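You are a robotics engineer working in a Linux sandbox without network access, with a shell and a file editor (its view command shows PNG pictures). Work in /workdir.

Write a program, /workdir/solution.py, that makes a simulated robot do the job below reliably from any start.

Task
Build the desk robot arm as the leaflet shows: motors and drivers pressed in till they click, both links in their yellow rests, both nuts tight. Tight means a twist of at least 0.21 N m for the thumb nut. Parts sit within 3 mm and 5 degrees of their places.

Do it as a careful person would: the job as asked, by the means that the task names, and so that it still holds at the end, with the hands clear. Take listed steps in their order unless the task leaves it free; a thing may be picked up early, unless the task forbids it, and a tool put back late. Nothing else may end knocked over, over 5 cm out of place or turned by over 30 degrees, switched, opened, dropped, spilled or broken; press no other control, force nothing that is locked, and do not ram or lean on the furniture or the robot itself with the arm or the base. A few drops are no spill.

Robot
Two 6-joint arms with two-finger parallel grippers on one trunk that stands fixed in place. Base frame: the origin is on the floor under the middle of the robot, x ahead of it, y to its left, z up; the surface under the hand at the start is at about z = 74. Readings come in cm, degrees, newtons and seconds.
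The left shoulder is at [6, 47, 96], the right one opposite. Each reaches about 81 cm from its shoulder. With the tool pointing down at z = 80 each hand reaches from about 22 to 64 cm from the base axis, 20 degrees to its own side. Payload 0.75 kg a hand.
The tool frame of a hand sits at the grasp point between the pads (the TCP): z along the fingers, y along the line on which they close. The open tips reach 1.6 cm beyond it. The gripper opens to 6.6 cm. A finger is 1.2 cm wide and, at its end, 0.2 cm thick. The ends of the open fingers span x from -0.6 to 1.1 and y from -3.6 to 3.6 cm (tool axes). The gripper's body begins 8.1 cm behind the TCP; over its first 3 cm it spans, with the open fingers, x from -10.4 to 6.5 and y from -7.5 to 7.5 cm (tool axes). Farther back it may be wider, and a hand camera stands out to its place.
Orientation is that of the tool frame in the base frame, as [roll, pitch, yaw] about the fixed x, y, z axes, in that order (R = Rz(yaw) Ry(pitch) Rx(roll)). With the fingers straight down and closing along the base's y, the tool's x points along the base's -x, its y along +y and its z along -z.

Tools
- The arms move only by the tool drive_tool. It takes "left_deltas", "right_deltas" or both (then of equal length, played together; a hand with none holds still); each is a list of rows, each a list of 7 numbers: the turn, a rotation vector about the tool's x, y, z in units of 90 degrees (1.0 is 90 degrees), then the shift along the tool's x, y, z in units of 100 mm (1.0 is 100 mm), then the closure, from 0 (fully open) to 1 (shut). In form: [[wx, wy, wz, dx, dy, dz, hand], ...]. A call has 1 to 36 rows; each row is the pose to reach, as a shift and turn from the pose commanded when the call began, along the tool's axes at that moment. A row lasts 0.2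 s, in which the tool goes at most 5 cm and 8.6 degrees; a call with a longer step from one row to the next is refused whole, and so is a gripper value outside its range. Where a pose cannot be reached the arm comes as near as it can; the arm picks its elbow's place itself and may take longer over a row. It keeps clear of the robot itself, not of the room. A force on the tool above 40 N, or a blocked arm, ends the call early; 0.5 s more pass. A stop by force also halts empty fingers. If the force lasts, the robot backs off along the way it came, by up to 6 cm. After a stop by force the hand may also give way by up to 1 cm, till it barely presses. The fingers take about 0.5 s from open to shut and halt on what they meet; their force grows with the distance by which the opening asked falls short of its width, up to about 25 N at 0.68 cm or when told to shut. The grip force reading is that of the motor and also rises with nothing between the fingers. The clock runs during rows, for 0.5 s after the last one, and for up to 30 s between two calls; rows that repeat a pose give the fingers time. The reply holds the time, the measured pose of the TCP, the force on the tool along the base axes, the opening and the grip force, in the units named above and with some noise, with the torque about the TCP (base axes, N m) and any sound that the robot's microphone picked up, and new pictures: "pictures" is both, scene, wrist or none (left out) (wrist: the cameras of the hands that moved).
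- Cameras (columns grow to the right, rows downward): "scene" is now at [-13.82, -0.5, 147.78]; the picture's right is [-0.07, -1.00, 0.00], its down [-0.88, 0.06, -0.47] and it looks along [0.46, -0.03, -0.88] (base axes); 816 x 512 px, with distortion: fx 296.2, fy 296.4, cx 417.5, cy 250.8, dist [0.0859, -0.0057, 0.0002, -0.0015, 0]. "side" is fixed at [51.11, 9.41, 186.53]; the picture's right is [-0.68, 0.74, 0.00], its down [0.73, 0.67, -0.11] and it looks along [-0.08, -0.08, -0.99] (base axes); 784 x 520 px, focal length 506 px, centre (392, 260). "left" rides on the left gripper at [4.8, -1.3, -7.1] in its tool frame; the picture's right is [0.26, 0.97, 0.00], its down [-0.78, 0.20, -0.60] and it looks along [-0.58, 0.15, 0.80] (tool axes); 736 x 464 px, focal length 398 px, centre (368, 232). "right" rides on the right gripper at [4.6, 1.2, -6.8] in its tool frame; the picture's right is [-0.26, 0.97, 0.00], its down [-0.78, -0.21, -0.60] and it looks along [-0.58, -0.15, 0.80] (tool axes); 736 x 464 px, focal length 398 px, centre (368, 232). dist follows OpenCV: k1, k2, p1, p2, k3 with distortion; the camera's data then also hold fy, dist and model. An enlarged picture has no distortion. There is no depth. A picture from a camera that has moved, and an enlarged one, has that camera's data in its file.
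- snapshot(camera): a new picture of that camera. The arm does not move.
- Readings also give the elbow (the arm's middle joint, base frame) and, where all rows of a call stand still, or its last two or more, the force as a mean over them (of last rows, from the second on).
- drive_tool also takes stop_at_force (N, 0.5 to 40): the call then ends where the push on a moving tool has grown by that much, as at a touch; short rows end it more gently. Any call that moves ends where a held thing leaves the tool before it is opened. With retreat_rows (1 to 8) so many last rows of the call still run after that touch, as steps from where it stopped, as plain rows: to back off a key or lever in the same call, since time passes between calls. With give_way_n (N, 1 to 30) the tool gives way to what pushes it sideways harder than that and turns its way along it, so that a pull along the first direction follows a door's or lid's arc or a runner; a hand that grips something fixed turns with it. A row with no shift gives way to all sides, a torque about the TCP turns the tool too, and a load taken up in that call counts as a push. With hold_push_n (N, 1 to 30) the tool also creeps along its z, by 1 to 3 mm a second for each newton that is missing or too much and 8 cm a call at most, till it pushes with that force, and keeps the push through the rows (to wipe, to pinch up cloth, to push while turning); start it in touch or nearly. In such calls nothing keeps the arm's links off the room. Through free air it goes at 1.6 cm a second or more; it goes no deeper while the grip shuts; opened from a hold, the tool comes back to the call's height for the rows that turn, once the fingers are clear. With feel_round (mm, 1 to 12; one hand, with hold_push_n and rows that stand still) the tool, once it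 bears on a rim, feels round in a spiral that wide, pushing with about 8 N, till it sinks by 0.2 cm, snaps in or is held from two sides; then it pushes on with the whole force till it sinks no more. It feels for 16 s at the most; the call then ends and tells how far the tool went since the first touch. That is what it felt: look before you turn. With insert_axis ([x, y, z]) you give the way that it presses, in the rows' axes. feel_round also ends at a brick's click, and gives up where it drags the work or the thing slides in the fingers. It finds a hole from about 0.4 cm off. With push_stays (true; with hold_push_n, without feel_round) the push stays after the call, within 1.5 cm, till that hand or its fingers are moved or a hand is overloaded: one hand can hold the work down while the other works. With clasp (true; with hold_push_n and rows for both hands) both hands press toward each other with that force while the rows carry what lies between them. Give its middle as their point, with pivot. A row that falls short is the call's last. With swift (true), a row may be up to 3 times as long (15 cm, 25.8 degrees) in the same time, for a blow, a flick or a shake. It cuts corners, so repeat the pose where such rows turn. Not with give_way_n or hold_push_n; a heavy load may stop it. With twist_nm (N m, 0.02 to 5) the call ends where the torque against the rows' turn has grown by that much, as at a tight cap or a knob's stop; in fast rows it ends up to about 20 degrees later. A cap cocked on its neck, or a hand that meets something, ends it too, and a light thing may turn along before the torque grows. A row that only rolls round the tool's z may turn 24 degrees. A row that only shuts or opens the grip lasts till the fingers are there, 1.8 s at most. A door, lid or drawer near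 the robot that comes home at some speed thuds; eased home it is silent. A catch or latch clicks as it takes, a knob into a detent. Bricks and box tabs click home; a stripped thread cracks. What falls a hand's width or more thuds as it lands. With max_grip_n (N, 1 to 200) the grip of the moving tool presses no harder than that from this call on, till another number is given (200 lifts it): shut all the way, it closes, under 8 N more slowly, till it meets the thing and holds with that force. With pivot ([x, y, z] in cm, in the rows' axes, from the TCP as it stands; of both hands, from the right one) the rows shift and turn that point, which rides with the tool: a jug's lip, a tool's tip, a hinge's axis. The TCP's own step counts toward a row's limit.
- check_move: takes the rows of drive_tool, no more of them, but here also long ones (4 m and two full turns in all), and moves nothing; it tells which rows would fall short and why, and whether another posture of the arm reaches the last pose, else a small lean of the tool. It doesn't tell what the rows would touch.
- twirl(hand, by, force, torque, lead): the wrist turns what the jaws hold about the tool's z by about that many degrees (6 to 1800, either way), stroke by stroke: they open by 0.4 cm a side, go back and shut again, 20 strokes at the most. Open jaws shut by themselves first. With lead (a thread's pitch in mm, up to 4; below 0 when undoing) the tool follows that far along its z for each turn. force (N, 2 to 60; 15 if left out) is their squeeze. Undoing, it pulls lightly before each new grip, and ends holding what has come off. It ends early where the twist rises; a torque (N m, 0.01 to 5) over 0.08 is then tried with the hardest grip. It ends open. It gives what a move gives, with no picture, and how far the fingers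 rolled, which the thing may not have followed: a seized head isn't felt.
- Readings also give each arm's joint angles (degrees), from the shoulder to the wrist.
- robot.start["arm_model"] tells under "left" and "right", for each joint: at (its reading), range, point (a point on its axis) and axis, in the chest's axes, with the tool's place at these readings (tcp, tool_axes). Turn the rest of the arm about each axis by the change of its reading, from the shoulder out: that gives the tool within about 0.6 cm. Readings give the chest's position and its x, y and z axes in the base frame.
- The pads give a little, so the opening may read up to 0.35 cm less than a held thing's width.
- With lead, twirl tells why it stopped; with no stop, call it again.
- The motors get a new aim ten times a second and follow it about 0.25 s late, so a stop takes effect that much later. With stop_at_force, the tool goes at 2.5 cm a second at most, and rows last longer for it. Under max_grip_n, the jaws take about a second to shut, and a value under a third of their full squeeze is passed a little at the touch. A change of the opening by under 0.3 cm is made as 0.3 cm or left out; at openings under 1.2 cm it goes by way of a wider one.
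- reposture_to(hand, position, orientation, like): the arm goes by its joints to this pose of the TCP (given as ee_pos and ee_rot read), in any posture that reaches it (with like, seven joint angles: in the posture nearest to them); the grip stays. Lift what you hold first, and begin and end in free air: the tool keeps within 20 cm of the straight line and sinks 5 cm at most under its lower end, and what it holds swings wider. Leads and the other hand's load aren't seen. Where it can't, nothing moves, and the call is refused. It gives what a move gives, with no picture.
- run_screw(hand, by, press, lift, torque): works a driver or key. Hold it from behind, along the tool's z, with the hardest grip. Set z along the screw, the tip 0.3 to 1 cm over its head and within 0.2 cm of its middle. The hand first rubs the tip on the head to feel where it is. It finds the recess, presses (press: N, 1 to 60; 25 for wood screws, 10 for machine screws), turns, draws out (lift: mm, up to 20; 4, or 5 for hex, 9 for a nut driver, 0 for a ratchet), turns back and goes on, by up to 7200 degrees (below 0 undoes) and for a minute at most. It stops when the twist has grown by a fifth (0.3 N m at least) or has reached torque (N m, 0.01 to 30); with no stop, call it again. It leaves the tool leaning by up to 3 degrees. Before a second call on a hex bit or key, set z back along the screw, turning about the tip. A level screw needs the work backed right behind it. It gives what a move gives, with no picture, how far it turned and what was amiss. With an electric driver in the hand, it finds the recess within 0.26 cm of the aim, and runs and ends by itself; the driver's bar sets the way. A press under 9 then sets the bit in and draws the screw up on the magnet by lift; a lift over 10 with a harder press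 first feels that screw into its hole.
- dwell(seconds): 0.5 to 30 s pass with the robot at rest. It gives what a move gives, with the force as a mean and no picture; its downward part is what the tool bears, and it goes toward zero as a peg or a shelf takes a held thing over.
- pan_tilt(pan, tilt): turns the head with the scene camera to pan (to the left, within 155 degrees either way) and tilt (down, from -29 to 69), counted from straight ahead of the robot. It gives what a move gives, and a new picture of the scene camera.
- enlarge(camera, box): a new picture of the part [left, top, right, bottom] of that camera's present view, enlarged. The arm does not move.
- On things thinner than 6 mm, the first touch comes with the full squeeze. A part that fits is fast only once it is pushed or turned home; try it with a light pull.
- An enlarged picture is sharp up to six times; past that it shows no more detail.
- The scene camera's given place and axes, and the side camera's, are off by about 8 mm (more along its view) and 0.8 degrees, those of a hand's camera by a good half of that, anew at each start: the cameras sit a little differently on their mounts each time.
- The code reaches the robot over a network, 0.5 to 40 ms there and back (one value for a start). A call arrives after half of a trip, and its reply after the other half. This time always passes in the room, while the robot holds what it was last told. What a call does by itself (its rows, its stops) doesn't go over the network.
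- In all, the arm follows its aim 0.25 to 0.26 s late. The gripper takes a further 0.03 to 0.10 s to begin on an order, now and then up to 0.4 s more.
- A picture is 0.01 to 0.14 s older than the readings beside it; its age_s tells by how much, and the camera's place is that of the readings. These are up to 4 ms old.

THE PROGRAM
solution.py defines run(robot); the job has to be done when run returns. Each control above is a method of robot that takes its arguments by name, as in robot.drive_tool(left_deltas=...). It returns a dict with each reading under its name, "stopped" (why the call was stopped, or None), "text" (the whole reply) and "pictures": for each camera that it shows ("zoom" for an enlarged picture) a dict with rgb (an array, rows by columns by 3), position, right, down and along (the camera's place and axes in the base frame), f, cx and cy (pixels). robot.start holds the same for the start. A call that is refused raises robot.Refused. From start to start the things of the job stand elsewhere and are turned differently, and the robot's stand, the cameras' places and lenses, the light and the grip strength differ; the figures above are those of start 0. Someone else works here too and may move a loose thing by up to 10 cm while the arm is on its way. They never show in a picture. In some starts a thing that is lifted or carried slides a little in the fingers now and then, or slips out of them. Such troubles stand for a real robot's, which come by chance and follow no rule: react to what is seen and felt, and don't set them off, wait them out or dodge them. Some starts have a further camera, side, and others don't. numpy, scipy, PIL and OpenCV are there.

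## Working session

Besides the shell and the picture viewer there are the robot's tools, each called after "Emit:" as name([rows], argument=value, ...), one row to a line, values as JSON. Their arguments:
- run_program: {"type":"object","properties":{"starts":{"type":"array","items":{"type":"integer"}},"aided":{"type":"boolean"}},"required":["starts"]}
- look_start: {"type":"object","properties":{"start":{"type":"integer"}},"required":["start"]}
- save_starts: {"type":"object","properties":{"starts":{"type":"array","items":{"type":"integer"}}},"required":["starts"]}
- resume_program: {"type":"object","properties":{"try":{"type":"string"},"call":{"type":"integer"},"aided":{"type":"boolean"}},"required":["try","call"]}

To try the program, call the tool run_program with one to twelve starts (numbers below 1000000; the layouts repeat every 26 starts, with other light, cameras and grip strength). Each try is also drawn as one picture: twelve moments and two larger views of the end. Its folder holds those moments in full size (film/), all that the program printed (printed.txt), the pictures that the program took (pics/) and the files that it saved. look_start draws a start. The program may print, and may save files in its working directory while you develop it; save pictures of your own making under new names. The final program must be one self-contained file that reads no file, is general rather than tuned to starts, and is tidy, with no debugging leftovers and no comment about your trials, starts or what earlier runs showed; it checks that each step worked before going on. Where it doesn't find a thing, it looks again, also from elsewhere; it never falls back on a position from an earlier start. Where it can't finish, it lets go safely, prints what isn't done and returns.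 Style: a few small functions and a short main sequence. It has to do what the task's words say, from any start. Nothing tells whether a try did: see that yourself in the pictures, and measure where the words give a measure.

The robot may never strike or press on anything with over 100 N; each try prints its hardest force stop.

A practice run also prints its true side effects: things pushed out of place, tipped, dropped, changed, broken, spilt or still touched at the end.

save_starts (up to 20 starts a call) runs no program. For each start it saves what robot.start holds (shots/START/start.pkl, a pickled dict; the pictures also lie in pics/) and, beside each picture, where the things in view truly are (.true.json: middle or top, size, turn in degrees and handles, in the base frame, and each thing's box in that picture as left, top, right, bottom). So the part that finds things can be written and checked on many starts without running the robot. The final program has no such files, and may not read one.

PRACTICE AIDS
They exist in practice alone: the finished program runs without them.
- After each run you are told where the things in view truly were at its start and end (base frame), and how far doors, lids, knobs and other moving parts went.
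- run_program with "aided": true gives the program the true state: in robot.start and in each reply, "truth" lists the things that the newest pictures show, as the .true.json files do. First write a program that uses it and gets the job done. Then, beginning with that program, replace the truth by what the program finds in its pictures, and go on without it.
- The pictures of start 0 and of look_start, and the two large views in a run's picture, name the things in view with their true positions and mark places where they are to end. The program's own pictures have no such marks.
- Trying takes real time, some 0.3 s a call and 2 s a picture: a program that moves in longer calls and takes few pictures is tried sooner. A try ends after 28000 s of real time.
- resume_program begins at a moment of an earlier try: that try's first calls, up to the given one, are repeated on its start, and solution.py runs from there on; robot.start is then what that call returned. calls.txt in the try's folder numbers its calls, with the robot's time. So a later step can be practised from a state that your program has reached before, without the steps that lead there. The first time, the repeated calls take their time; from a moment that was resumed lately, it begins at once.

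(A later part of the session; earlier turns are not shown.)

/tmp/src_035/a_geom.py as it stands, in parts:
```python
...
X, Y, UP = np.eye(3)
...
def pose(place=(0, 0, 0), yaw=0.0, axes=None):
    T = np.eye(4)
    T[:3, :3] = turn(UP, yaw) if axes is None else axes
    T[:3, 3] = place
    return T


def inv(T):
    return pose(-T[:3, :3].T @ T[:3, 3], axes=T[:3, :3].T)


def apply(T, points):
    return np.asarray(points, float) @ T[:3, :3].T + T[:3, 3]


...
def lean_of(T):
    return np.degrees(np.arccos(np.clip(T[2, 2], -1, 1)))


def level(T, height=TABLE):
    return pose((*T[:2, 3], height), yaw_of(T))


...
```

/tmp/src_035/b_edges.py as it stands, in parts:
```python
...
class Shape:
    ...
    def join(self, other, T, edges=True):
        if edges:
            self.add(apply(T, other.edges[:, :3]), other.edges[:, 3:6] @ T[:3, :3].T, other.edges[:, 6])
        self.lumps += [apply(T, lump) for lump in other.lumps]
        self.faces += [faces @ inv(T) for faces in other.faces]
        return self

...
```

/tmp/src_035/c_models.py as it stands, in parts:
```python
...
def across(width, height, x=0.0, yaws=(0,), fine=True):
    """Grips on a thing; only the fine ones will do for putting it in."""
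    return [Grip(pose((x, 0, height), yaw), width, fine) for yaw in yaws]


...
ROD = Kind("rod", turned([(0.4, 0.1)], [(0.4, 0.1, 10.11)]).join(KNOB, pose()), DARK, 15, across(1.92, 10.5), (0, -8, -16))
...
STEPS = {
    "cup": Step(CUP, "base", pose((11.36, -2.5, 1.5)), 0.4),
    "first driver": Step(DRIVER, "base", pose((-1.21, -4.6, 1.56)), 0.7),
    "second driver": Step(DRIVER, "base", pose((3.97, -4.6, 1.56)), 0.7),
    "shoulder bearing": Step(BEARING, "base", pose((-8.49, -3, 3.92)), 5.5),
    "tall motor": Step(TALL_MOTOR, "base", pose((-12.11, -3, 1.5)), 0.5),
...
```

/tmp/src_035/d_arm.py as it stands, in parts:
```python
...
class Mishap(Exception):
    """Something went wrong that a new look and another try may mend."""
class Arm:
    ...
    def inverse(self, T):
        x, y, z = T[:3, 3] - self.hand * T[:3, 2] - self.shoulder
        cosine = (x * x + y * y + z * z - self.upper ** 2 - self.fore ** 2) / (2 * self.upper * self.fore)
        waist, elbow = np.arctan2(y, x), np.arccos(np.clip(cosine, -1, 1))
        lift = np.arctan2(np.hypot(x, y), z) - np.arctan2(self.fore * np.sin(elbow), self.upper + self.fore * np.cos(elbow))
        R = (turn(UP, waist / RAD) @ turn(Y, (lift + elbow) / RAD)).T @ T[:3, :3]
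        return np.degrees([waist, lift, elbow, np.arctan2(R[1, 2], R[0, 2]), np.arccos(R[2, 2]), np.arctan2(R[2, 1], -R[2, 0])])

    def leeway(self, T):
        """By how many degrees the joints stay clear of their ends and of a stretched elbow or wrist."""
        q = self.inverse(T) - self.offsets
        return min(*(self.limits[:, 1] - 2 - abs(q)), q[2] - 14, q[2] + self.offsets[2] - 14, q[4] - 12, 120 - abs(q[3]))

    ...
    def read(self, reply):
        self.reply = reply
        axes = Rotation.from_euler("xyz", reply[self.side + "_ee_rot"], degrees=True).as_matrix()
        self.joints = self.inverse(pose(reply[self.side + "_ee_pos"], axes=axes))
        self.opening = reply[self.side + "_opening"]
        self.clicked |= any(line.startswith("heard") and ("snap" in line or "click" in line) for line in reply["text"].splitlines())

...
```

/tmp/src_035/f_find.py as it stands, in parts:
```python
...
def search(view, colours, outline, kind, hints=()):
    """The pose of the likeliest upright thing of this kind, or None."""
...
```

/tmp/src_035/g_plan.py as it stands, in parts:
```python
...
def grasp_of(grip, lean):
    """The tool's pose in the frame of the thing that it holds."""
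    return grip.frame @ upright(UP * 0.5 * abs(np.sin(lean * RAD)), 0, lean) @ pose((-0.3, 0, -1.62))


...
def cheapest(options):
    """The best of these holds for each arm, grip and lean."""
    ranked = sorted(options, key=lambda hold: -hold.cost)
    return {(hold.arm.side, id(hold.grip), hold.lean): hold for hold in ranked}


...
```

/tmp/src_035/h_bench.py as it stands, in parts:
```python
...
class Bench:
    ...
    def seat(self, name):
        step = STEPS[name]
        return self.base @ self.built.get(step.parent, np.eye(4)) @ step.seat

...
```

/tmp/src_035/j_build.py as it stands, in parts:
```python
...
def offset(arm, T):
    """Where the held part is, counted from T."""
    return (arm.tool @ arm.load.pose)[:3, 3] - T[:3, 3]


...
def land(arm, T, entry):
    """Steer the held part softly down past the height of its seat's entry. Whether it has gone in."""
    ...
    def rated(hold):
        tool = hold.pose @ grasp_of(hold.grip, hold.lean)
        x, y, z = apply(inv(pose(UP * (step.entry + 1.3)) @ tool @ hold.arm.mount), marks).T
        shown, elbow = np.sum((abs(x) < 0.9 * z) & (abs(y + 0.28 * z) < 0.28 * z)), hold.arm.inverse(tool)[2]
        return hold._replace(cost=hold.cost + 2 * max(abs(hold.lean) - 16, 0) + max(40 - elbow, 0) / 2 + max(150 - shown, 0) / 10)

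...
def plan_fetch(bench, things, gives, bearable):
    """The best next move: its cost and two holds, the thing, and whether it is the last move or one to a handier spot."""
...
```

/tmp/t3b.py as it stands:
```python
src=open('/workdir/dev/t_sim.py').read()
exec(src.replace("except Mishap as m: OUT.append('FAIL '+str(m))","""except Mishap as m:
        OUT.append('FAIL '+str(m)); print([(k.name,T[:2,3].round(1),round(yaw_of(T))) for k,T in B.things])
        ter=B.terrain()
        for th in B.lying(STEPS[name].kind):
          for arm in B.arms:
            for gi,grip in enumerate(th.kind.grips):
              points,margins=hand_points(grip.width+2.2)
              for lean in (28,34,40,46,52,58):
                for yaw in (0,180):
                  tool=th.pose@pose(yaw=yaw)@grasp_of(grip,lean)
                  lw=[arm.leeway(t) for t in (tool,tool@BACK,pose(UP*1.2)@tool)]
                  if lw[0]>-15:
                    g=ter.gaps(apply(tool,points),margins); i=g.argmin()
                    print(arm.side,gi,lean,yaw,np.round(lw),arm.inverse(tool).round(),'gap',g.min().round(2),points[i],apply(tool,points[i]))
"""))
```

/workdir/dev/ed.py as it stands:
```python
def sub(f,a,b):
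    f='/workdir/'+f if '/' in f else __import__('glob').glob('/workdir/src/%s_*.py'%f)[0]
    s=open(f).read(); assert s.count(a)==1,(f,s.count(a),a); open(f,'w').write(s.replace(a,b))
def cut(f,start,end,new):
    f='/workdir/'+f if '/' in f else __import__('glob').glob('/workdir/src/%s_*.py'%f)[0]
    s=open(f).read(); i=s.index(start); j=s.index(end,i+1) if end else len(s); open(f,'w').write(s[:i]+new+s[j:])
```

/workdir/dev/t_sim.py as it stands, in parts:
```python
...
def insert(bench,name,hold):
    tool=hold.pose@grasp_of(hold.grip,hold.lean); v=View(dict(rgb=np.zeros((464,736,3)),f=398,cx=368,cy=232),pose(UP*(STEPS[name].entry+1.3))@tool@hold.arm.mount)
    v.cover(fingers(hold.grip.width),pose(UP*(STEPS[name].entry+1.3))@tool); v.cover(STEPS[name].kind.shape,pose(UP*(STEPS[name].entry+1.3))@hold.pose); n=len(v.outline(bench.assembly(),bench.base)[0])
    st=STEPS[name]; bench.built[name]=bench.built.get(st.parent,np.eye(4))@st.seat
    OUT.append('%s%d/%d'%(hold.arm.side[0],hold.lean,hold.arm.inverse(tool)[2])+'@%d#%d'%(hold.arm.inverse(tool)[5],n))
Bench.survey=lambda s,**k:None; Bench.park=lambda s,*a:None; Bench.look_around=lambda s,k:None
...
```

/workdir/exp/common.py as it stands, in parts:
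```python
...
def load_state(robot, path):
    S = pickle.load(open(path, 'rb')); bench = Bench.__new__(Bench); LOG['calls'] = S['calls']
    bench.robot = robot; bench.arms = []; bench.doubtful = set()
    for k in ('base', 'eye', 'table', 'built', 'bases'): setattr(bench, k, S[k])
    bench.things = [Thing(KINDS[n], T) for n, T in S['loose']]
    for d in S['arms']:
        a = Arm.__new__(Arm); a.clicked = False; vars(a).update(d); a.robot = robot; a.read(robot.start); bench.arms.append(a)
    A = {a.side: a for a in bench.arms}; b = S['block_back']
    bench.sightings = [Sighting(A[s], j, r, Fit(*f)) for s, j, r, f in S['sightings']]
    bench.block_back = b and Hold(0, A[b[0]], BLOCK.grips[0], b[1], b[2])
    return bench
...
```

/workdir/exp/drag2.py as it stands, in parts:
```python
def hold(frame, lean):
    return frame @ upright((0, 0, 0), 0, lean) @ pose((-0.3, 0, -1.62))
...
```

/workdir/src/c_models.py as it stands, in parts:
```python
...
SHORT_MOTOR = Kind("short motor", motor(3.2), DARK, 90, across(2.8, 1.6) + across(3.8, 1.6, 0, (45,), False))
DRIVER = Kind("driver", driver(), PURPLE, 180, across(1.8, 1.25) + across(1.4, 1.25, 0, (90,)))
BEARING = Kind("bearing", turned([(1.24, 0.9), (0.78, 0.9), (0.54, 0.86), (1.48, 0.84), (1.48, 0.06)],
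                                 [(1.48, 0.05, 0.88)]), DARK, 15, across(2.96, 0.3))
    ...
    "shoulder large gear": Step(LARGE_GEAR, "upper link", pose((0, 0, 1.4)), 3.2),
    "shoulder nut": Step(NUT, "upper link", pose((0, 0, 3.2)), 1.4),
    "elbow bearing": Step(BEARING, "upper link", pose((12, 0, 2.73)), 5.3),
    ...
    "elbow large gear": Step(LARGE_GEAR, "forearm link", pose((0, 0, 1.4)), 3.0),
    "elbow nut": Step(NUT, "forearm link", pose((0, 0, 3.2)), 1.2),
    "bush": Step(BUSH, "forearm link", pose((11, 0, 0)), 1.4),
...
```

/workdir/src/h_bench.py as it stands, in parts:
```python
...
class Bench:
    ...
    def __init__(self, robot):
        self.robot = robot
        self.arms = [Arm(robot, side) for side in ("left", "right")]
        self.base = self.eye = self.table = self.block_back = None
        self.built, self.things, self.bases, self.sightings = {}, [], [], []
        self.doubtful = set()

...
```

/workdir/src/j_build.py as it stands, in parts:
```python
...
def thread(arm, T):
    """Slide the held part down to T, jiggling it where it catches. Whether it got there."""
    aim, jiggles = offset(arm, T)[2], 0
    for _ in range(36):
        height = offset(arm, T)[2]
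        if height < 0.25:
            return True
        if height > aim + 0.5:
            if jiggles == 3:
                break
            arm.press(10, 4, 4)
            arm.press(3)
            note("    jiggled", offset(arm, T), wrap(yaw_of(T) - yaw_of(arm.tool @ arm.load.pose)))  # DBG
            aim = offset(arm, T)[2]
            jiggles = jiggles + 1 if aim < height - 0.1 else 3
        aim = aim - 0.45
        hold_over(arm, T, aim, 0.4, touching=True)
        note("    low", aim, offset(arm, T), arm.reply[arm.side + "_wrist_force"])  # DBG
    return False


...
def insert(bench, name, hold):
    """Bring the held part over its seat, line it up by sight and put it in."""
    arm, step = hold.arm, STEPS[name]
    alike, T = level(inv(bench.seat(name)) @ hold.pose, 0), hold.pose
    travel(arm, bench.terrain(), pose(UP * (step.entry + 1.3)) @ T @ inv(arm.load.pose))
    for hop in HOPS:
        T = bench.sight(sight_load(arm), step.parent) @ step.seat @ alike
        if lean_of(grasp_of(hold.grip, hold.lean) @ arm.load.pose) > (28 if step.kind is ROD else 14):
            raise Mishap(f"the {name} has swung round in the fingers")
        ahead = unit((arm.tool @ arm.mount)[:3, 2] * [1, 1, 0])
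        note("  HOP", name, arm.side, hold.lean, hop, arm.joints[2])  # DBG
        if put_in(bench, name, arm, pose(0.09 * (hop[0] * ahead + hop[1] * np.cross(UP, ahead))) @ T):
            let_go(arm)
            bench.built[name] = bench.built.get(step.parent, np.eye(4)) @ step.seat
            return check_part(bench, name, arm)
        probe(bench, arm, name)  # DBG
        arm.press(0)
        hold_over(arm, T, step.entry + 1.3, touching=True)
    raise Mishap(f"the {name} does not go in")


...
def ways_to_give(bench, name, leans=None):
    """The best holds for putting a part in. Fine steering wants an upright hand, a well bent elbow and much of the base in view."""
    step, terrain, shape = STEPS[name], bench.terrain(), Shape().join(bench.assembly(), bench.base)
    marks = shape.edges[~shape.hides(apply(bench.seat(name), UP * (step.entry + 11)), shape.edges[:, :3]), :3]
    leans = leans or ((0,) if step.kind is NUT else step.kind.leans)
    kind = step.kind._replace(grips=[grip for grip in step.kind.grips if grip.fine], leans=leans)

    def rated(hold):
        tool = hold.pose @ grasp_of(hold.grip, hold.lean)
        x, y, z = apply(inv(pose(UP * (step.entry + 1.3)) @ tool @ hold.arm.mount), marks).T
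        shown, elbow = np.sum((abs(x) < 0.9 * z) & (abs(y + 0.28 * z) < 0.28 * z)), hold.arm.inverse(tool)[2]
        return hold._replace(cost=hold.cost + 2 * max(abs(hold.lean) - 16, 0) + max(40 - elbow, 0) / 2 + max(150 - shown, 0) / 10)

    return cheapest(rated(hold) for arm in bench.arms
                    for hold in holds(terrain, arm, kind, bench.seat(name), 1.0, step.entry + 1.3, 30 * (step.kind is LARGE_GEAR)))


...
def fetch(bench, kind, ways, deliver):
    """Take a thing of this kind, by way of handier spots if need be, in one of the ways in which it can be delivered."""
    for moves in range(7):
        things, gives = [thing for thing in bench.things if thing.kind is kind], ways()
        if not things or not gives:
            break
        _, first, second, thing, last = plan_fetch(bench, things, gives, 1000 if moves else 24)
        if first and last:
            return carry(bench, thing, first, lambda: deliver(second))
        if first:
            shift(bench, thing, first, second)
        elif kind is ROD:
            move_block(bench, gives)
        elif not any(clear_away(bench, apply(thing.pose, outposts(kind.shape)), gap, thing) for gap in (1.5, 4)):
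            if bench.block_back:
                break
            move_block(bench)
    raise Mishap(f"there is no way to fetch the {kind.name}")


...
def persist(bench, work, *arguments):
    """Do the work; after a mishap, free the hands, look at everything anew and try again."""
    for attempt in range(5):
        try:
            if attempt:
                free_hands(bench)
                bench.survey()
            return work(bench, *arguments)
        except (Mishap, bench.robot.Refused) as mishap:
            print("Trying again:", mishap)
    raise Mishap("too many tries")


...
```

```bash
cd /workdir; python3 - <<'E'
import glob,re
for f in sorted(glob.glob('runs/03[245]_*/log.txt')):
    L=open(f).read().split('\n')
    for i,l in enumerate(L):
        if 'HOP' in l and 'nut' in l:
            j=i+1; land=[]
            while ' land ' in L[j]: land.append(L[j]); j+=1
            st=[]
            for x in L[j:j+40]:
                if 'stroke' in x: st.append(re.search(r'\[(.*?)\]',x).group(1).split())
                if 'CHECK' in x or 'AGAIN' in x or 'HOP' in x: break
            print(f[14:17],l.split()[3][:5],l.split()[5][0],' '.join(land[-1].split()[3:]),'|',st[0] if st else None,[s[2] for s in st[1:3]],len(st), st[-1][2] if st else '')
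E
grep -h -B5 "forearm link slipped" runs/035_start150/log.txt runs/035_start154/log.txt | cut -c1-120;  grep -h -B4 "slipped" runs/035_start1{55,38}/log.txt | cut -c1-120
```

```text
13/ shoul l -0.39 [-0. 0.01 -0.47] 1.90 | ['-0.17', '0.1', '0.66'] ['0.41', '0.53'] 10 -0.11
13/ elbow r -0.60 [ 0.01 0.04 -0.62] 1.10 | ['-0.08', '-0.17', '0.49'] ['0.75', '0.65'] 10 -0.13
15/ shoul l -0.60 [ 0.12 -0.03 -0.49] 2.40 | ['-0.09', '0.01', '0.63'] ['0.72', '0.51'] 12 0.12
15/ elbow r -0.11 [-0.02 -0.02 -0.31] -1.70 | ['-0.09', '-0.08', '0.6'] ['0.42', '0.44'] 10 -0.32
16/ shoul l -0.53 [ 0.05 -0.11 -0.54] 1.70 | ['-0.17', '0.03', '0.63'] ['0.71', '0.5'] 10 -0.08
16/ elbow r -0.59 [ 0.06 0.09 -0.67] -1.10 | ['0.07', '-0.13', '0.42'] ['0.68', '0.45'] 11 -0.05
17/ shoul l -0.40 [ 0.06 -0.02 -0.38] 0.40 | ['-0.1', '-0.1', '0.82'] ['0.65', '0.58'] 11 -0.15
17/ elbow r -0.40 [ 0.09 0.04 -0.46] 0.50 | ['-0.09', '-0.02', '0.6'] ['0.46', '0.35'] 10 -0.15
19/ shoul l -0.40 [-0.04 0.06 -0.55] 1.80 | ['0.1', '0.09', '0.8'] ['-0.06', '-0.12'] 16 -0.21
19/ elbow r -0.53 [ 0. 0.12 -0.02] 8.60 | None [] 0 
19/ elbow r -0.60 [ 0.06 -0.02 -0.62] 1.80 | ['-0.03', '-0.1', '0.56'] ['0.97', '0.64'] 10 0.04
48/ shoul r -0.15 [ 0. 0.02 -0.27] 0.00 | ['-0.16', '-0.04', '0.99'] ['0.88', '0.75'] 10 0.08
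48/ elbow r -0.60 [ 0.13 0.03 -0.65] 5.40 | ['-0.12', '-0.2', '0.5'] ['0.55', '0.47'] 10 -0.24
49/ shoul r -0.60 [ 0.07 0.08 -0.51] 2.20 | ['0.02', '-0.21', '0.69'] ['0.34', '0.21'] 10 -0.13
49/ elbow r -0.40 [ 0.06 0.05 -0.38] 0.50 | ['-0.', '-0.32', '0.7'] ['0.58', '0.58'] 10 -0.06
130 shoul l -0.40 [ 0.02 0.01 -0.43] 1.00 | ['-0.15', '0.14', '0.69'] ['0.57', '0.43'] 10 -0.23
130 elbow r -0.37 [ 0.03 -0. -0.32] -0.30 | ['-0.02', '-0.16', '0.53'] ['0.5', '0.34'] 10 -0.18
131 shoul r -0.58 [ 0.01 0.07 -0.58] 2.10 | ['-0.12', '-0.06', '0.63'] ['0.51', '0.39'] 11 -0.18
131 elbow r -0.40 [ 0.02 0. -0.32] 1.80 | ['-0.15', '-0.14', '0.53'] ['0.83', '0.67'] 11 0.13
132 shoul l -0.40 [ 0.06 -0.02 -0.27] 2.50 | ['-0.14', '0.21', '0.89'] ['0.77', '0.48'] 10 0.12
133 shoul l -0.43 [ 0.03 -0. -0.46] 0.90 | ['-0.17', '0.05', '0.9'] ['0.65', '0.52'] 10 -0.19
133 elbow r -0.54 [ 0.03 0.09 -0.59] 0.40 | ['-0.05', '-0.08', '0.5'] ['0.74', '0.6'] 10 -0.06
134 shoul r -0.40 [ 0.02 0.06 -0.36] 0.30 | ['-0.07', '0.08', '0.74'] ['0.68', '0.57'] 10 -0.06
134 elbow r -0.40 [ 0.02 0.03 -0.42] 0.20 | ['-0.05', '-0.19', '0.54'] ['0.08', '0.06'] 10 -0.42
138 shoul l -0.40 [ 0.01 -0.03 -0.31] 2.60 | ['-0.1', '0.05', '0.85'] ['0.69', '0.52'] 10 -0.05
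138 elbow r -0.30 [-0.04 -0.01 -0.3 ] 1.70 | ['-0.', '-0.11', '0.6'] ['0.43', '0.51'] 10 -0.07
142 shoul r -0.51 [ 0.07 -0.02 -0.68] 0.00 | ['0.02', '-0.18', '0.63'] ['0.84', '0.51'] 10 0.07
142 elbow r -0.40 [-0.05 -0.07 -0.06] 8.00 | None [] 0 
142 elbow r -0.60 [ 0.11 0.07 -0.69] 3.00 | ['0.11', '-0.2', '0.45'] ['0.6', '0.4'] 16 -0.26
150 shoul r -0.40 [ 0.06 0.06 -0.38] 0.60 | ['-0.1', '-0.07', '0.64'] ['0.6', '0.46'] 10 -0.15
150 elbow r -0.20 [ 0.01 0.02 -0.43] -1.10 | ['-0.05', '-0.04', '0.73'] ['0.49', '0.29'] 11 -0.31
152 shoul r -0.52 [-0.08 0.07 -0.22] 9.30 | ['-0.35', '0.08', '1.16'] [] 1 1.16
152 shoul r -0.60 [ 0.12 0.05 -0.66] 2.40 | ['-0.18', '-0.1', '0.55'] ['0.79', '0.86'] 11 0.1
154 shoul l -0.60 [ 0.05 -0.14 -0.73] 4.30 | ['-0.1', '-0.05', '0.61'] ['0.61', '0.59'] 10 -0.01
154 elbow r -0.45 [ 0.03 0.07 -0.31] 1.70 | ['-0.07', '-0.15', '0.66'] ['0.87', '0.7'] 10 0.18
155 shoul l -0.47 [-0.01 -0.01 -0.59] 2.00 | ['-0.15', '0.1', '0.68'] ['0.66', '0.39'] 10 -0.19
155 elbow r -0.51 [ 0.01 0.04 -0.53] 0.60 | ['-0.05', '-0.06', '0.48'] ['0.92', '0.87'] 10 0.12
951 1282 ===== forearm link cpu 116.31
951 1282 take forearm link right 0 [ 30.6  -47.88]
955 1290   seen 0.89 197 [-0.02 -0.06  0.02  0.34 -0.22 -0.08]
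957 1292   seen 0.91 171 [-0.02 -0.06 -0.    0.    0.11 -0.03]
962 1298    STOP drive_tool stopped in row 7 (right hand): the held thing left the tool
962 1298 AGAIN the forearm link slipped out of the fingers
973 1304 survey [ 37.09 -11.15] 85.10 []
973 1304 take forearm link right 0 [ 29.61 -40.87]
976 1313   seen 0.90 171 [-0.08 -0.04 -0.02  0.11  0.04  0.03]
978 1314   seen 0.88 170 [-0.   -0.02 -0.   -0.01  0.18  0.  ]
984 1321    STOP drive_tool stopped in row 1 (right hand): the held thing left the tool
984 1321 AGAIN the forearm link slipped out of the fingers
995 1328 survey [ 37.09 -11.15] 85.10 []
995 1328 take forearm link right 0 [ 28.87 -40.21]
998 1336   seen 0.89 170 [-0.08 -0.05 -0.01  0.09  0.05 -0.04]
1000 1338   seen 0.88 197 [ 0.03 -0.01 -0.    0.18  0.17  0.06]
1006 1345    STOP drive_tool stopped in row 5 (right hand): the held thing left the tool
1006 1345 AGAIN the forearm link slipped out of the fingers
--
764 999 shift to [ 48.  -47.5]
764 999 take forearm link right 40 [ 73.35 -31.34]
767 1011   seen 0.78 180 [ 0.2  -0.34 -0.11 -0.11  0.21 -0.1 ]
769 1013   seen 0.68 184 [-0.   -0.07 -0.02 -0.42  0.08  0.34]
775 1020    STOP drive_tool stopped in row 6 (right hand): the held thing left the tool
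775 1020 AGAIN the forearm link slipped out of the fingers
690 920 shift to [48. 18.]
690 920 take bearing left 28 [58.84  6.26]
693 926   seen 0.86 146 [ 0.16  0.02 -0.02 -0.05  0.08  0.  ]
695 928   seen 0.72 145 [ 0.04 -0.02 -0.04 -0.07 -0.01 -0.  ]
700 933 AGAIN the bearing slipped out of the fingers
--
910 1226 take short motor right 16 [ 64.26 -25.02]
913 1235   seen 0.85 135 [ 0.4  -0.12 -0.11  0.03 -0.17  0.6 ]
915 1237   seen 0.78 135 [-0.01  0.04  0.01  0.13 -0.01 -0.14]
920 1243    STOP drive_tool stopped in row 7 (right hand): the held thing left the tool
920 1243 AGAIN the short motor slipped out of the fingers
```

```bash
cd /workdir; export OMP_NUM_THREADS=1; sed -i 's/for lean in (28,34,40,46,52,58)/for lean in (40,46,51)/; s/if lw\[0\]>-15/if lw[0]>-13/' /tmp/t3b.py; python3 /tmp/t3b.py 151 | cut -c1-900; python3 - <<'E'
import glob,re,collections
# hops per insertion by hold
for f in sorted(glob.glob('runs/03[245]_*/log.txt')):
    L=open(f).read().split('\n'); c=collections.OrderedDict()
    for l in L:
        m=re.search(r'HOP (.*?) (left|right) (-?\d+) \(.*\) (\S+)',l)
        if m: c.setdefault((m[1],m[2][0],m[3]),[]).append(float(m[4]))
    print(f[14:17],['%s %s%s e%d x%d'%(*k,v[0],len(v)) for k,v in c.items() if len(v)>2])
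E
```

```text
[('leaflet', array([66.6, -0.6]), 2), ('block', array([ 59.8, -46.5]), 24), ('rod', array([ 59.8, -46.5]), 24), ('upper link', array([61.3, 36. ]), -176), ('forearm link', array([ 53.4, -23. ]), -102), ('bush', array([ 59. , -18.6]), 3), ('nut', array([57.4, 16.1]), 3), ('driver', array([60.6,  0.5]), -90), ('small gear', array([43. , 23.6]), -4), ('small gear', array([ 33.6, -29.8]), -1), ('large gear', array([28.9, 17.7]), 1), ('short motor', array([ 38.8, -31.8]), -6), ('bearing', array([42. , 33.6]), -8), ('bearing', array([ 40.6, -46.5]), -7), ('nut', array([ 45., -24.]), 30), ('large gear', array([ 36., -39.]), 15), ('tall motor', array([51., 21.]), -30)]
151 [cup>30,-24 r0] [nut>45,-24 r0] [large g>36,-39 r0] [tall mo>51,21 l0] drag2 r8/95@-11#96 r0/58@60#283 FAIL there is no way to move the block 18s
13/ ['first driver r0 e51 x3', 'bush l-24 e28 x7']
15/ ['cup r16 e99 x4']
16/ ['first driver l0 e48 x13', 'second driver l8 e37 x4', 'bush r0 e82 x11']
17/ []
19/ ['second driver r-8 e64 x3']
22/ []
48/ ['second driver r16 e39 x5']
49/ []
130 []
131 ['cup l16 e39 x9', 'first driver r-24 e42 x6', 'tall motor r16 e101 x4']
132 ['tall motor r16 e27 x6', 'forearm link r16 e22 x5']
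133 ['cup r8 e92 x5']
134 []
138 []
142 ['bush l8 e37 x3', 'rod r-16 e28 x8', 'rod r-8 e19 x10']
150 ['cup l-8 e40 x3', 'rod r-8 e22 x5']
151 ['first driver r0 e55 x3']
152 ['tall motor r16 e100 x3']
154 ['bush l-24 e26 x26']
155 ['first driver l0 e49 x3', 'short motor r0 e40 x12']
```

```bash
cd /workdir; cat > /tmp/e.py <<'E'
exec(open('/workdir/dev/ed.py').read())
sub('c','across(1.4, 1.25, 0, (90,)))','across(1.4, 1.25, 0, (90,))\n              + across(2.2, 1.25, 0, (38, -38), False))')
sub('c','pose((0, 0, 3.2)), 1.4),','pose((0, 0, 3.2)), 1.3),')
sub('c','pose((0, 0, 3.2)), 1.2),','pose((0, 0, 3.2)), 1.1),')
cut('j','    def rated(hold):','    return cheapest(rated','''    def rated(hold):
        tool = pose(UP * step.entry) @ hold.pose @ grasp_of(hold.grip, hold.lean)
        x, y, z = apply(inv(pose(1.3 * UP) @ tool @ hold.arm.mount), marks).T
        shown, elbow = np.sum((abs(x) < 0.9 * z) & (abs(y + 0.28 * z) < 0.28 * z)), hold.arm.inverse(tool)[2]
        awkward = 2 * max(abs(hold.lean) - 16, 0) + max(40 - elbow, 0) * 0.8 + max(150 - shown, 0) / 10
        return hold._replace(cost=hold.cost + awkward + 15 * bench.failed.count((name, hold.arm, hold.lean)))

''')
sub('j','''    alike, T = level(inv(bench.seat(name)) @ hold.pose, 0), hold.pose
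''','''    alike, T = level(inv(bench.seat(name)) @ hold.pose, 0), hold.pose
''')
sub('j','''        if lean_of(grasp_of(hold.grip, hold.lean) @ arm.load.pose) > (28 if step.kind is ROD else 14):
            raise Mishap(f"the {name} has swung round in the fingers")
''','''        swung = lean_of(grasp_of(hold.grip, hold.lean) @ arm.load.pose)
        if swung > (28 if step.kind is ROD else 14) or swung > 5 and arm.leeway(pose(UP * step.entry) @ T @ inv(arm.load.pose)) < 6:
            break
''')
sub('j','''    raise Mishap(f"the {name} does not go in")''','''    bench.failed.append((name, arm, hold.lean))
    raise Mishap(f"the {name} does not go in")''')
sub('h','self.doubtful = set()','self.doubtful, self.failed = set(), []')
sub('exp/common.py','bench.doubtful = set()','bench.doubtful = set(); bench.failed = []')
sub('j','''aim, offset(arm, T), arm.reply[arm.side + "_wrist_force"])  # DBG
    return False''','''aim, offset(arm, T), arm.reply[arm.side + "_wrist_force"])  # DBG
    return offset(arm, T)[2] < 0.45''')
sub('j','''        _, first, second, thing, last = plan_fetch(bench, things, gives, 1000 if moves else 24)
''','''        for excess in (15, np.inf):
            least = min(hold.cost for hold in gives.values())
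            good = {key: hold for key, hold in gives.items() if hold.cost < least + excess}
            _, first, second, thing, last = plan_fetch(bench, things, good, 1000 if moves else 24)
            if first:
                break
''')
sub('j','for attempt in range(5):','for attempt in range(7):')
sub('dev/t_sim.py','hold.arm.inverse(tool)[2])+','hold.arm.inverse(pose(UP*STEPS[name].entry)@tool)[2])+')
sub('dev/t_sim.py',"+'@%d#%d'%(hold.arm.inverse(tool)[5],n))","+'#%d'%n)")
E
python3 /tmp/e.py; export OMP_NUM_THREADS=1 OPENBLAS_NUM_THREADS=1; (timeout 170 python3 dev/t_sim.py 151 154 142 ) & timeout 170 python3 dev/t_sim.py 132 150 13; wait
```

```text
151 [cup>30,-24 r0] [nut>45,-24 r0] [large g>36,-39 r0] [tall mo>51,21 l0] drag2 r8/95#96 r0/58#283 [driver>42,18 l46] l16/41#357 l0/69#245 l0/80#392 l0/65#255 l0/78#281 l0/68#481 [nut>51,21 l8] l0/69#575 r0/44#307 r0/42#614 r0/51#233 r0/38#583 r0/43#281 r0/45#430 r8/91#563 r0/74#568 25s
132 [nut>39,27 l0] [driver>45,27 l8] [small g>30,-33 r0] drag2 [cup>48,0 l16] r16/102#136 l0/52#237 l8/42#205 l0/69#248 [tall mo>54,-30 r34] r16/32#72 [upper l>62,48 l0] l0/65#258 l8/87#407 l0/68#487 l0/69#578 r0/44#286 r0/42#591 r16/31#167 r0/38#547 r0/43#255 [nut>51,-21 r8] r0/45#405 [bush>54,-6 l46] r16/99#498 r-16/56#305 27s
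154 [cup>42,30 l0] [driver>42,-24 r0] [bearing>33,-24 r0] drag2 [cup>51,-3 l28] r16/102#151 l0/51#233 r0/72#299 l0/68#245 l8/86#417 l-8/53#164 l0/78#278 l0/68#477 l0/69#573 r0/43#417 [short m>57,-48 r-16] r0/41#624 [block>60,-48 r24] [forearm>48,-48 r40] r0/50#238 r0/36#586 r0/42#456 r0/44#576 [bush>54,-6 l46] r16/98#524 r0/73#584 [block>60,-32 r24] 27s
150 [forearm>30,-48 r0] [bush>51,-27 r0] [nut>39,-33 r0] [driver>33,-39 r0] [small g>27,-42 r0] [tall mo>42,27 l0] [short m>39,21 l8] drag2 l-8/42#64 r0/73#231 [driver>33,-39 r28] r-16/42#253 r0/87#154 [tall mo>30,9 l0] r8/100#370 [upper l>30,9 l0] r16/90#214 r0/94#235 [large g>30,12 l0] r16/102#306 r0/88#410 [bearing>33,9 l0] r16/92#428 [short m>30,9 l0] r8/86#343 r0/71#347 [small g>30,9 l0] r16/96#540 [large g>57,-51 r34] r0/75#526 [nut>30,12 l0] [nut>36,-33 r22] r0/76#677 r8/48#208 r-8/37#639 56s
142 [cup>36,18 l0] [driver>33,-33 r0] [driver>39,-33 r0] [small g>45,24 l0] [small g>54,-33 r8] [bearing>48,-39 r0] drag2 l-8/41#63 r0/71#242 r8/66#89 r0/86#173 [tall mo>33,9 l0] r16/102#280 [upper l>33,9 l0] r16/89#232 r0/92#250 r0/86#378 r0/87#444 [bearing>51,-27 r34] r0/75#569 [short m>57,-36 r34] r0/82#396 r-16/49#409 [small g>33,9 l0] r16/95#584 [large g>51,-3 l34] r16/91#397 [nut>33,9 l22] [nut>51,-30 r16] r0/75#704 l8/43#219 r-16/40#816 41s
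13 [driver>42,-24 r0] [small g>36,-30 r0] [tall mo>33,33 l0] [bearing>33,-24 r0] drag2 [cup>48,0 l16] r16/102#177 l0/52#229 r0/73#288 l0/68#235 l0/80#395 l0/64#238 r16/32#132 l0/68#455 l0/69#559 r0/44#463 [short m>54,-45 r34] r0/42#628 r0/50#281 [small g>57,39 l28] l8/46#365 r0/43#529 r0/45#637 [bush>54,-6 l46] r16/99#553 r-16/55#378 27s
```

View /workdir/runs/035_start152/film.png

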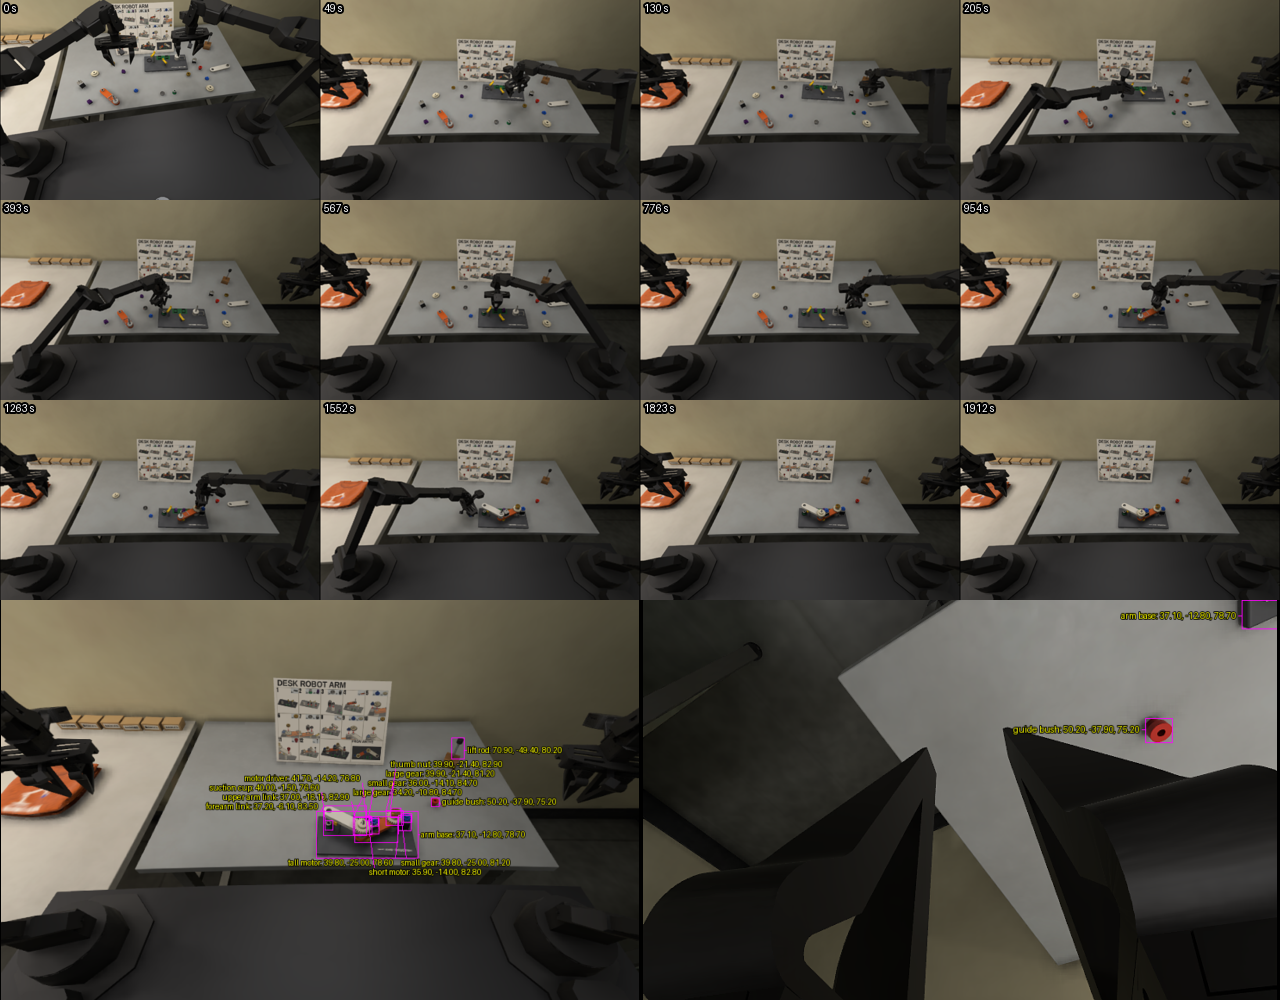

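```bash
cd /workdir; ls runs/035_start152/pics | awk -F_ '$1>=760 && $1<=935' | tr '\n' ' '; python3 - <<'E'
import cv2,glob,numpy as np
z=sorted(f for f in glob.glob('runs/035_start152/pics/*_zoom.png'))
print(len(z), z[:3])
E
grep -h -B7 -A9 "AGAIN.*driver" runs/035_start142/log.txt runs/035_start152/log.txt | grep -v " land " | cut -c1-170 | head -70
```

```text
787_right.json 787_right.png 792_right.json 792_right.png 797_right.json 797_right.png 799_right.json 799_right.png 806_right.json 806_right.png 911_scene.json 911_scene.png 912_zoom.json 912_zoom.png 913_zoom.json 913_zoom.png 914_zoom.json 914_zoom.png 915_zoom.json 915_zoom.png 916_zoom.json 916_zoom.png 917_zoom.json 917_zoom.png 920_left.json 920_left.png 923_left.json 923_left.png 925_left.json 925_left.png 72 ['runs/035_start152/pics/005_zoom.png', 'runs/035_start152/pics/006_zoom.png', 'runs/035_start152/pics/007_zoom.png']
308 478   PLACE [-0.01  0.01  0.03] 0.52
313 484   base 0.94 359 [ 0.11  0.06 -0.02]
313 484   CHECK first driver 0.97 105 [-0.01 -0.04 -0.03 -0.89  0.02 -0.58]
314 485 ===== second driver cpu 67.96
314 485 take driver right 8 [ 38.74 -33.04]
318 490   seen 0.97 106 [ 0.2   0.   -0.   -0.03 -0.19  0.24]
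320 492   seen 0.96 105 [ 0.   -0.06  0.01 -0.19 -0.19 -0.05]
327 498 AGAIN the fingers did not close on the driver as they should
341 514   identify driver [ 38.63 -33.02] [(0, np.float64(0.62)), (96, np.float64(0.56)), (98, np.float64(0.59)), (180, np.float64(0.6))]
341 514 survey [ 37.85 -11.22] 86.16 []
341 514 take driver right 0 [ 38.73 -33.  ]
344 518   seen 0.45 105 [ 0.05  0.06  0.03  0.02 -0.   -6.89]
344 518 AGAIN the driver is not where it was
355 530   identify driver [ 38.63 -33.02] [(0, np.float64(0.63)), (96, np.float64(0.65)), (98, np.float64(0.56)), (180, np.float64(0.64))]
355 530 survey [ 37.85 -11.22] 86.16 []
355 530 shift to [ 39.25 -51.44]
355 530 take driver right 0 [ 38.19 -32.72]
358 537   seen 0.27 79 [-0.04 -1.27  0.    0.03  0.6   0.98]
358 537 AGAIN the driver is not where it was
370 552   identify driver [ 38.63 -33.02] [(0, np.float64(0.67)), (96, np.float64(0.64)), (98, np.float64(0.56)), (180, np.float64(0.6))]
370 552 survey [ 37.85 -11.22] 86.16 []
370 552 take driver right 0 [ 38.81 -33.  ]
373 556   seen 0.94 105 [ 0.08  0.03  0.   -0.02 -0.13 -7.19]
375 558   seen 0.94 105 [ 0.01 -0.05 -0.   -0.07 -0.16 -0.19]
382 571   load 0.97 63 [-0.01  0.01  0.03  0.04 -0.01 -0.47]
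382 571   base 0.85 284 [ 0.02 -0.05 -0.02]
382 571   HOP second driver right 0 (0, 0) 55.02
--
249 392   base 0.82 171 [ 0.03  0.02 -0.  ]
249 392   CHECK cup 0.94 98 [ 0.01 -0.    0.09 -0.2  -0.94 -0.  ]
250 393 ===== first driver cpu 59.22
250 393 shift to [33.  9.]
250 393 take driver left 0 [34.  34.2]
253 399   seen 0.92 105 [ 0.06  0.22  0.04  0.01 -0.07  0.93]
255 401   seen 0.00 100 [ 0.    0.   -0.04 -0.   -0.   -0.  ]
255 401 AGAIN the driver is not where it was
267 413   identify driver [39.47 38.79] [(0, np.float64(0.92)), (96, np.float64(0.58)), (98, np.float64(0.6)), (180, np.float64(0.79))]
270 417   identify driver [55.03 14.98] [(0, np.float64(0.92)), (96, np.float64(0.66)), (98, np.float64(0.57)), (180, np.float64(0.68))]
270 417 survey [ 37.51 -11.91] 89.93 []
270 417 shift to [33.  9.]
270 417 take driver left 0 [39.32 38.72]
273 424   seen 0.94 98 [-0.06  0.18  0.07  0.03 -0.12  0.4 ]
275 426   seen 0.90 100 [ 0.03  0.02 -0.06 -0.01 -0.15 -0.2 ]
282 436   load 0.98 61 [-0.04  0.03  0.03 -0.01 -0.5   0.13]
287 442 take driver right 16 [33.13  8.92]
--
322 482   base 0.83 412 [ 0.08  0.04 -0.04]
322 482   CHECK first driver 0.82 100 [-0.02 -0.09 -0.02  0.17  0.47 -0.44]
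323 484 ===== second driver cpu 67.63
323 484 shift to [33.  9.]
323 484 take driver left 8 [54.94 15.36]
328 494   seen 0.94 106 [-0.04  0.09 -0.    0.05 -0.14  0.14]
330 496   seen 0.87 101 [-0.01  0.03  0.02  0.07 -0.14  0.05]
337 502 AGAIN the fingers did not close on the driver as they should
351 520   identify driver [55.02 15.3 ] [(0, np.float64(0.92)), (96, np.float64(0.7)), (98, np.float64(0.52)), (180, np.float64(0.75))]
351 520 survey [ 37.51 -11.92] 89.88 []
351 520 shift to [33.  9.]
351 520 take driver left 8 [55.04 15.45]
354 524   seen 0.94 101 [-0.03  0.1   0.01  0.09 -0.12  0.19]
356 526   seen 0.84 101 [-0.01  0.03 -0.01  0.14 -0.12 -0.03]
363 534   load 1.00 65 [ 0.1   0.04  0.08  0.03 -1.27  1.56]
368 539 take driver right 16 [33.21  8.8 ]
373 551   seen 0.72 101 [ 0.12  0.03 -0.11  0.15 -0.05  0.99]
```

```bash
cd /workdir; ls; wc -l src/*; cat dev/build.py; ls runs | tail -30
```

```text
__pycache__
dev
exp
pics
runs
shots
solution.py
src
start0
   73 src/a_geom.py
  178 src/b_edges.py
  277 src/c_models.py
  180 src/d_arm.py
   79 src/e_calib.py
  111 src/f_find.py
   97 src/g_plan.py
  129 src/h_bench.py
  251 src/i_hands.py
  325 src/j_build.py
 1700 total
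"""build.py            final program;  build.py EXP [LAST] [RESUME pickle]  experiment"""
import sys,glob,re
parts=[open(f).read().strip('\n') for f in sorted(glob.glob('/workdir/src/*.py'))]
text='\n\n\n'.join(parts)+'\n'
if len(sys.argv)>1:
    text=text.replace('\ndef run(robot)','\ndef run_final(robot)').replace('print("Trying again:", mishap)','print("again:", mishap); note("AGAIN", mishap)')
    text+='\n\n'.join(open(f'/workdir/exp/{n}.py').read() for n in ('common',sys.argv[1]))
    a=sys.argv[2:]+['','']; text=text.replace('@LAST@',a[0]).replace('@RESUME@',a[1])
else:
    text=''.join(l for l in text.splitlines(True) if '# DBG' not in l)
open('/workdir/solution.py','w').write(text)
027_start18
027_start20
027_start24
027_start8
028_start11
028_start14
029_start11
030_start11
031_start11
032_start13
032_start15
032_start16
032_start17
032_start19
032_start22
033_start13
034_start48
034_start49
035_start130
035_start131
035_start132
035_start133
035_start134
035_start138
035_start142
035_start150
035_start151
035_start152
035_start154
035_start155
```

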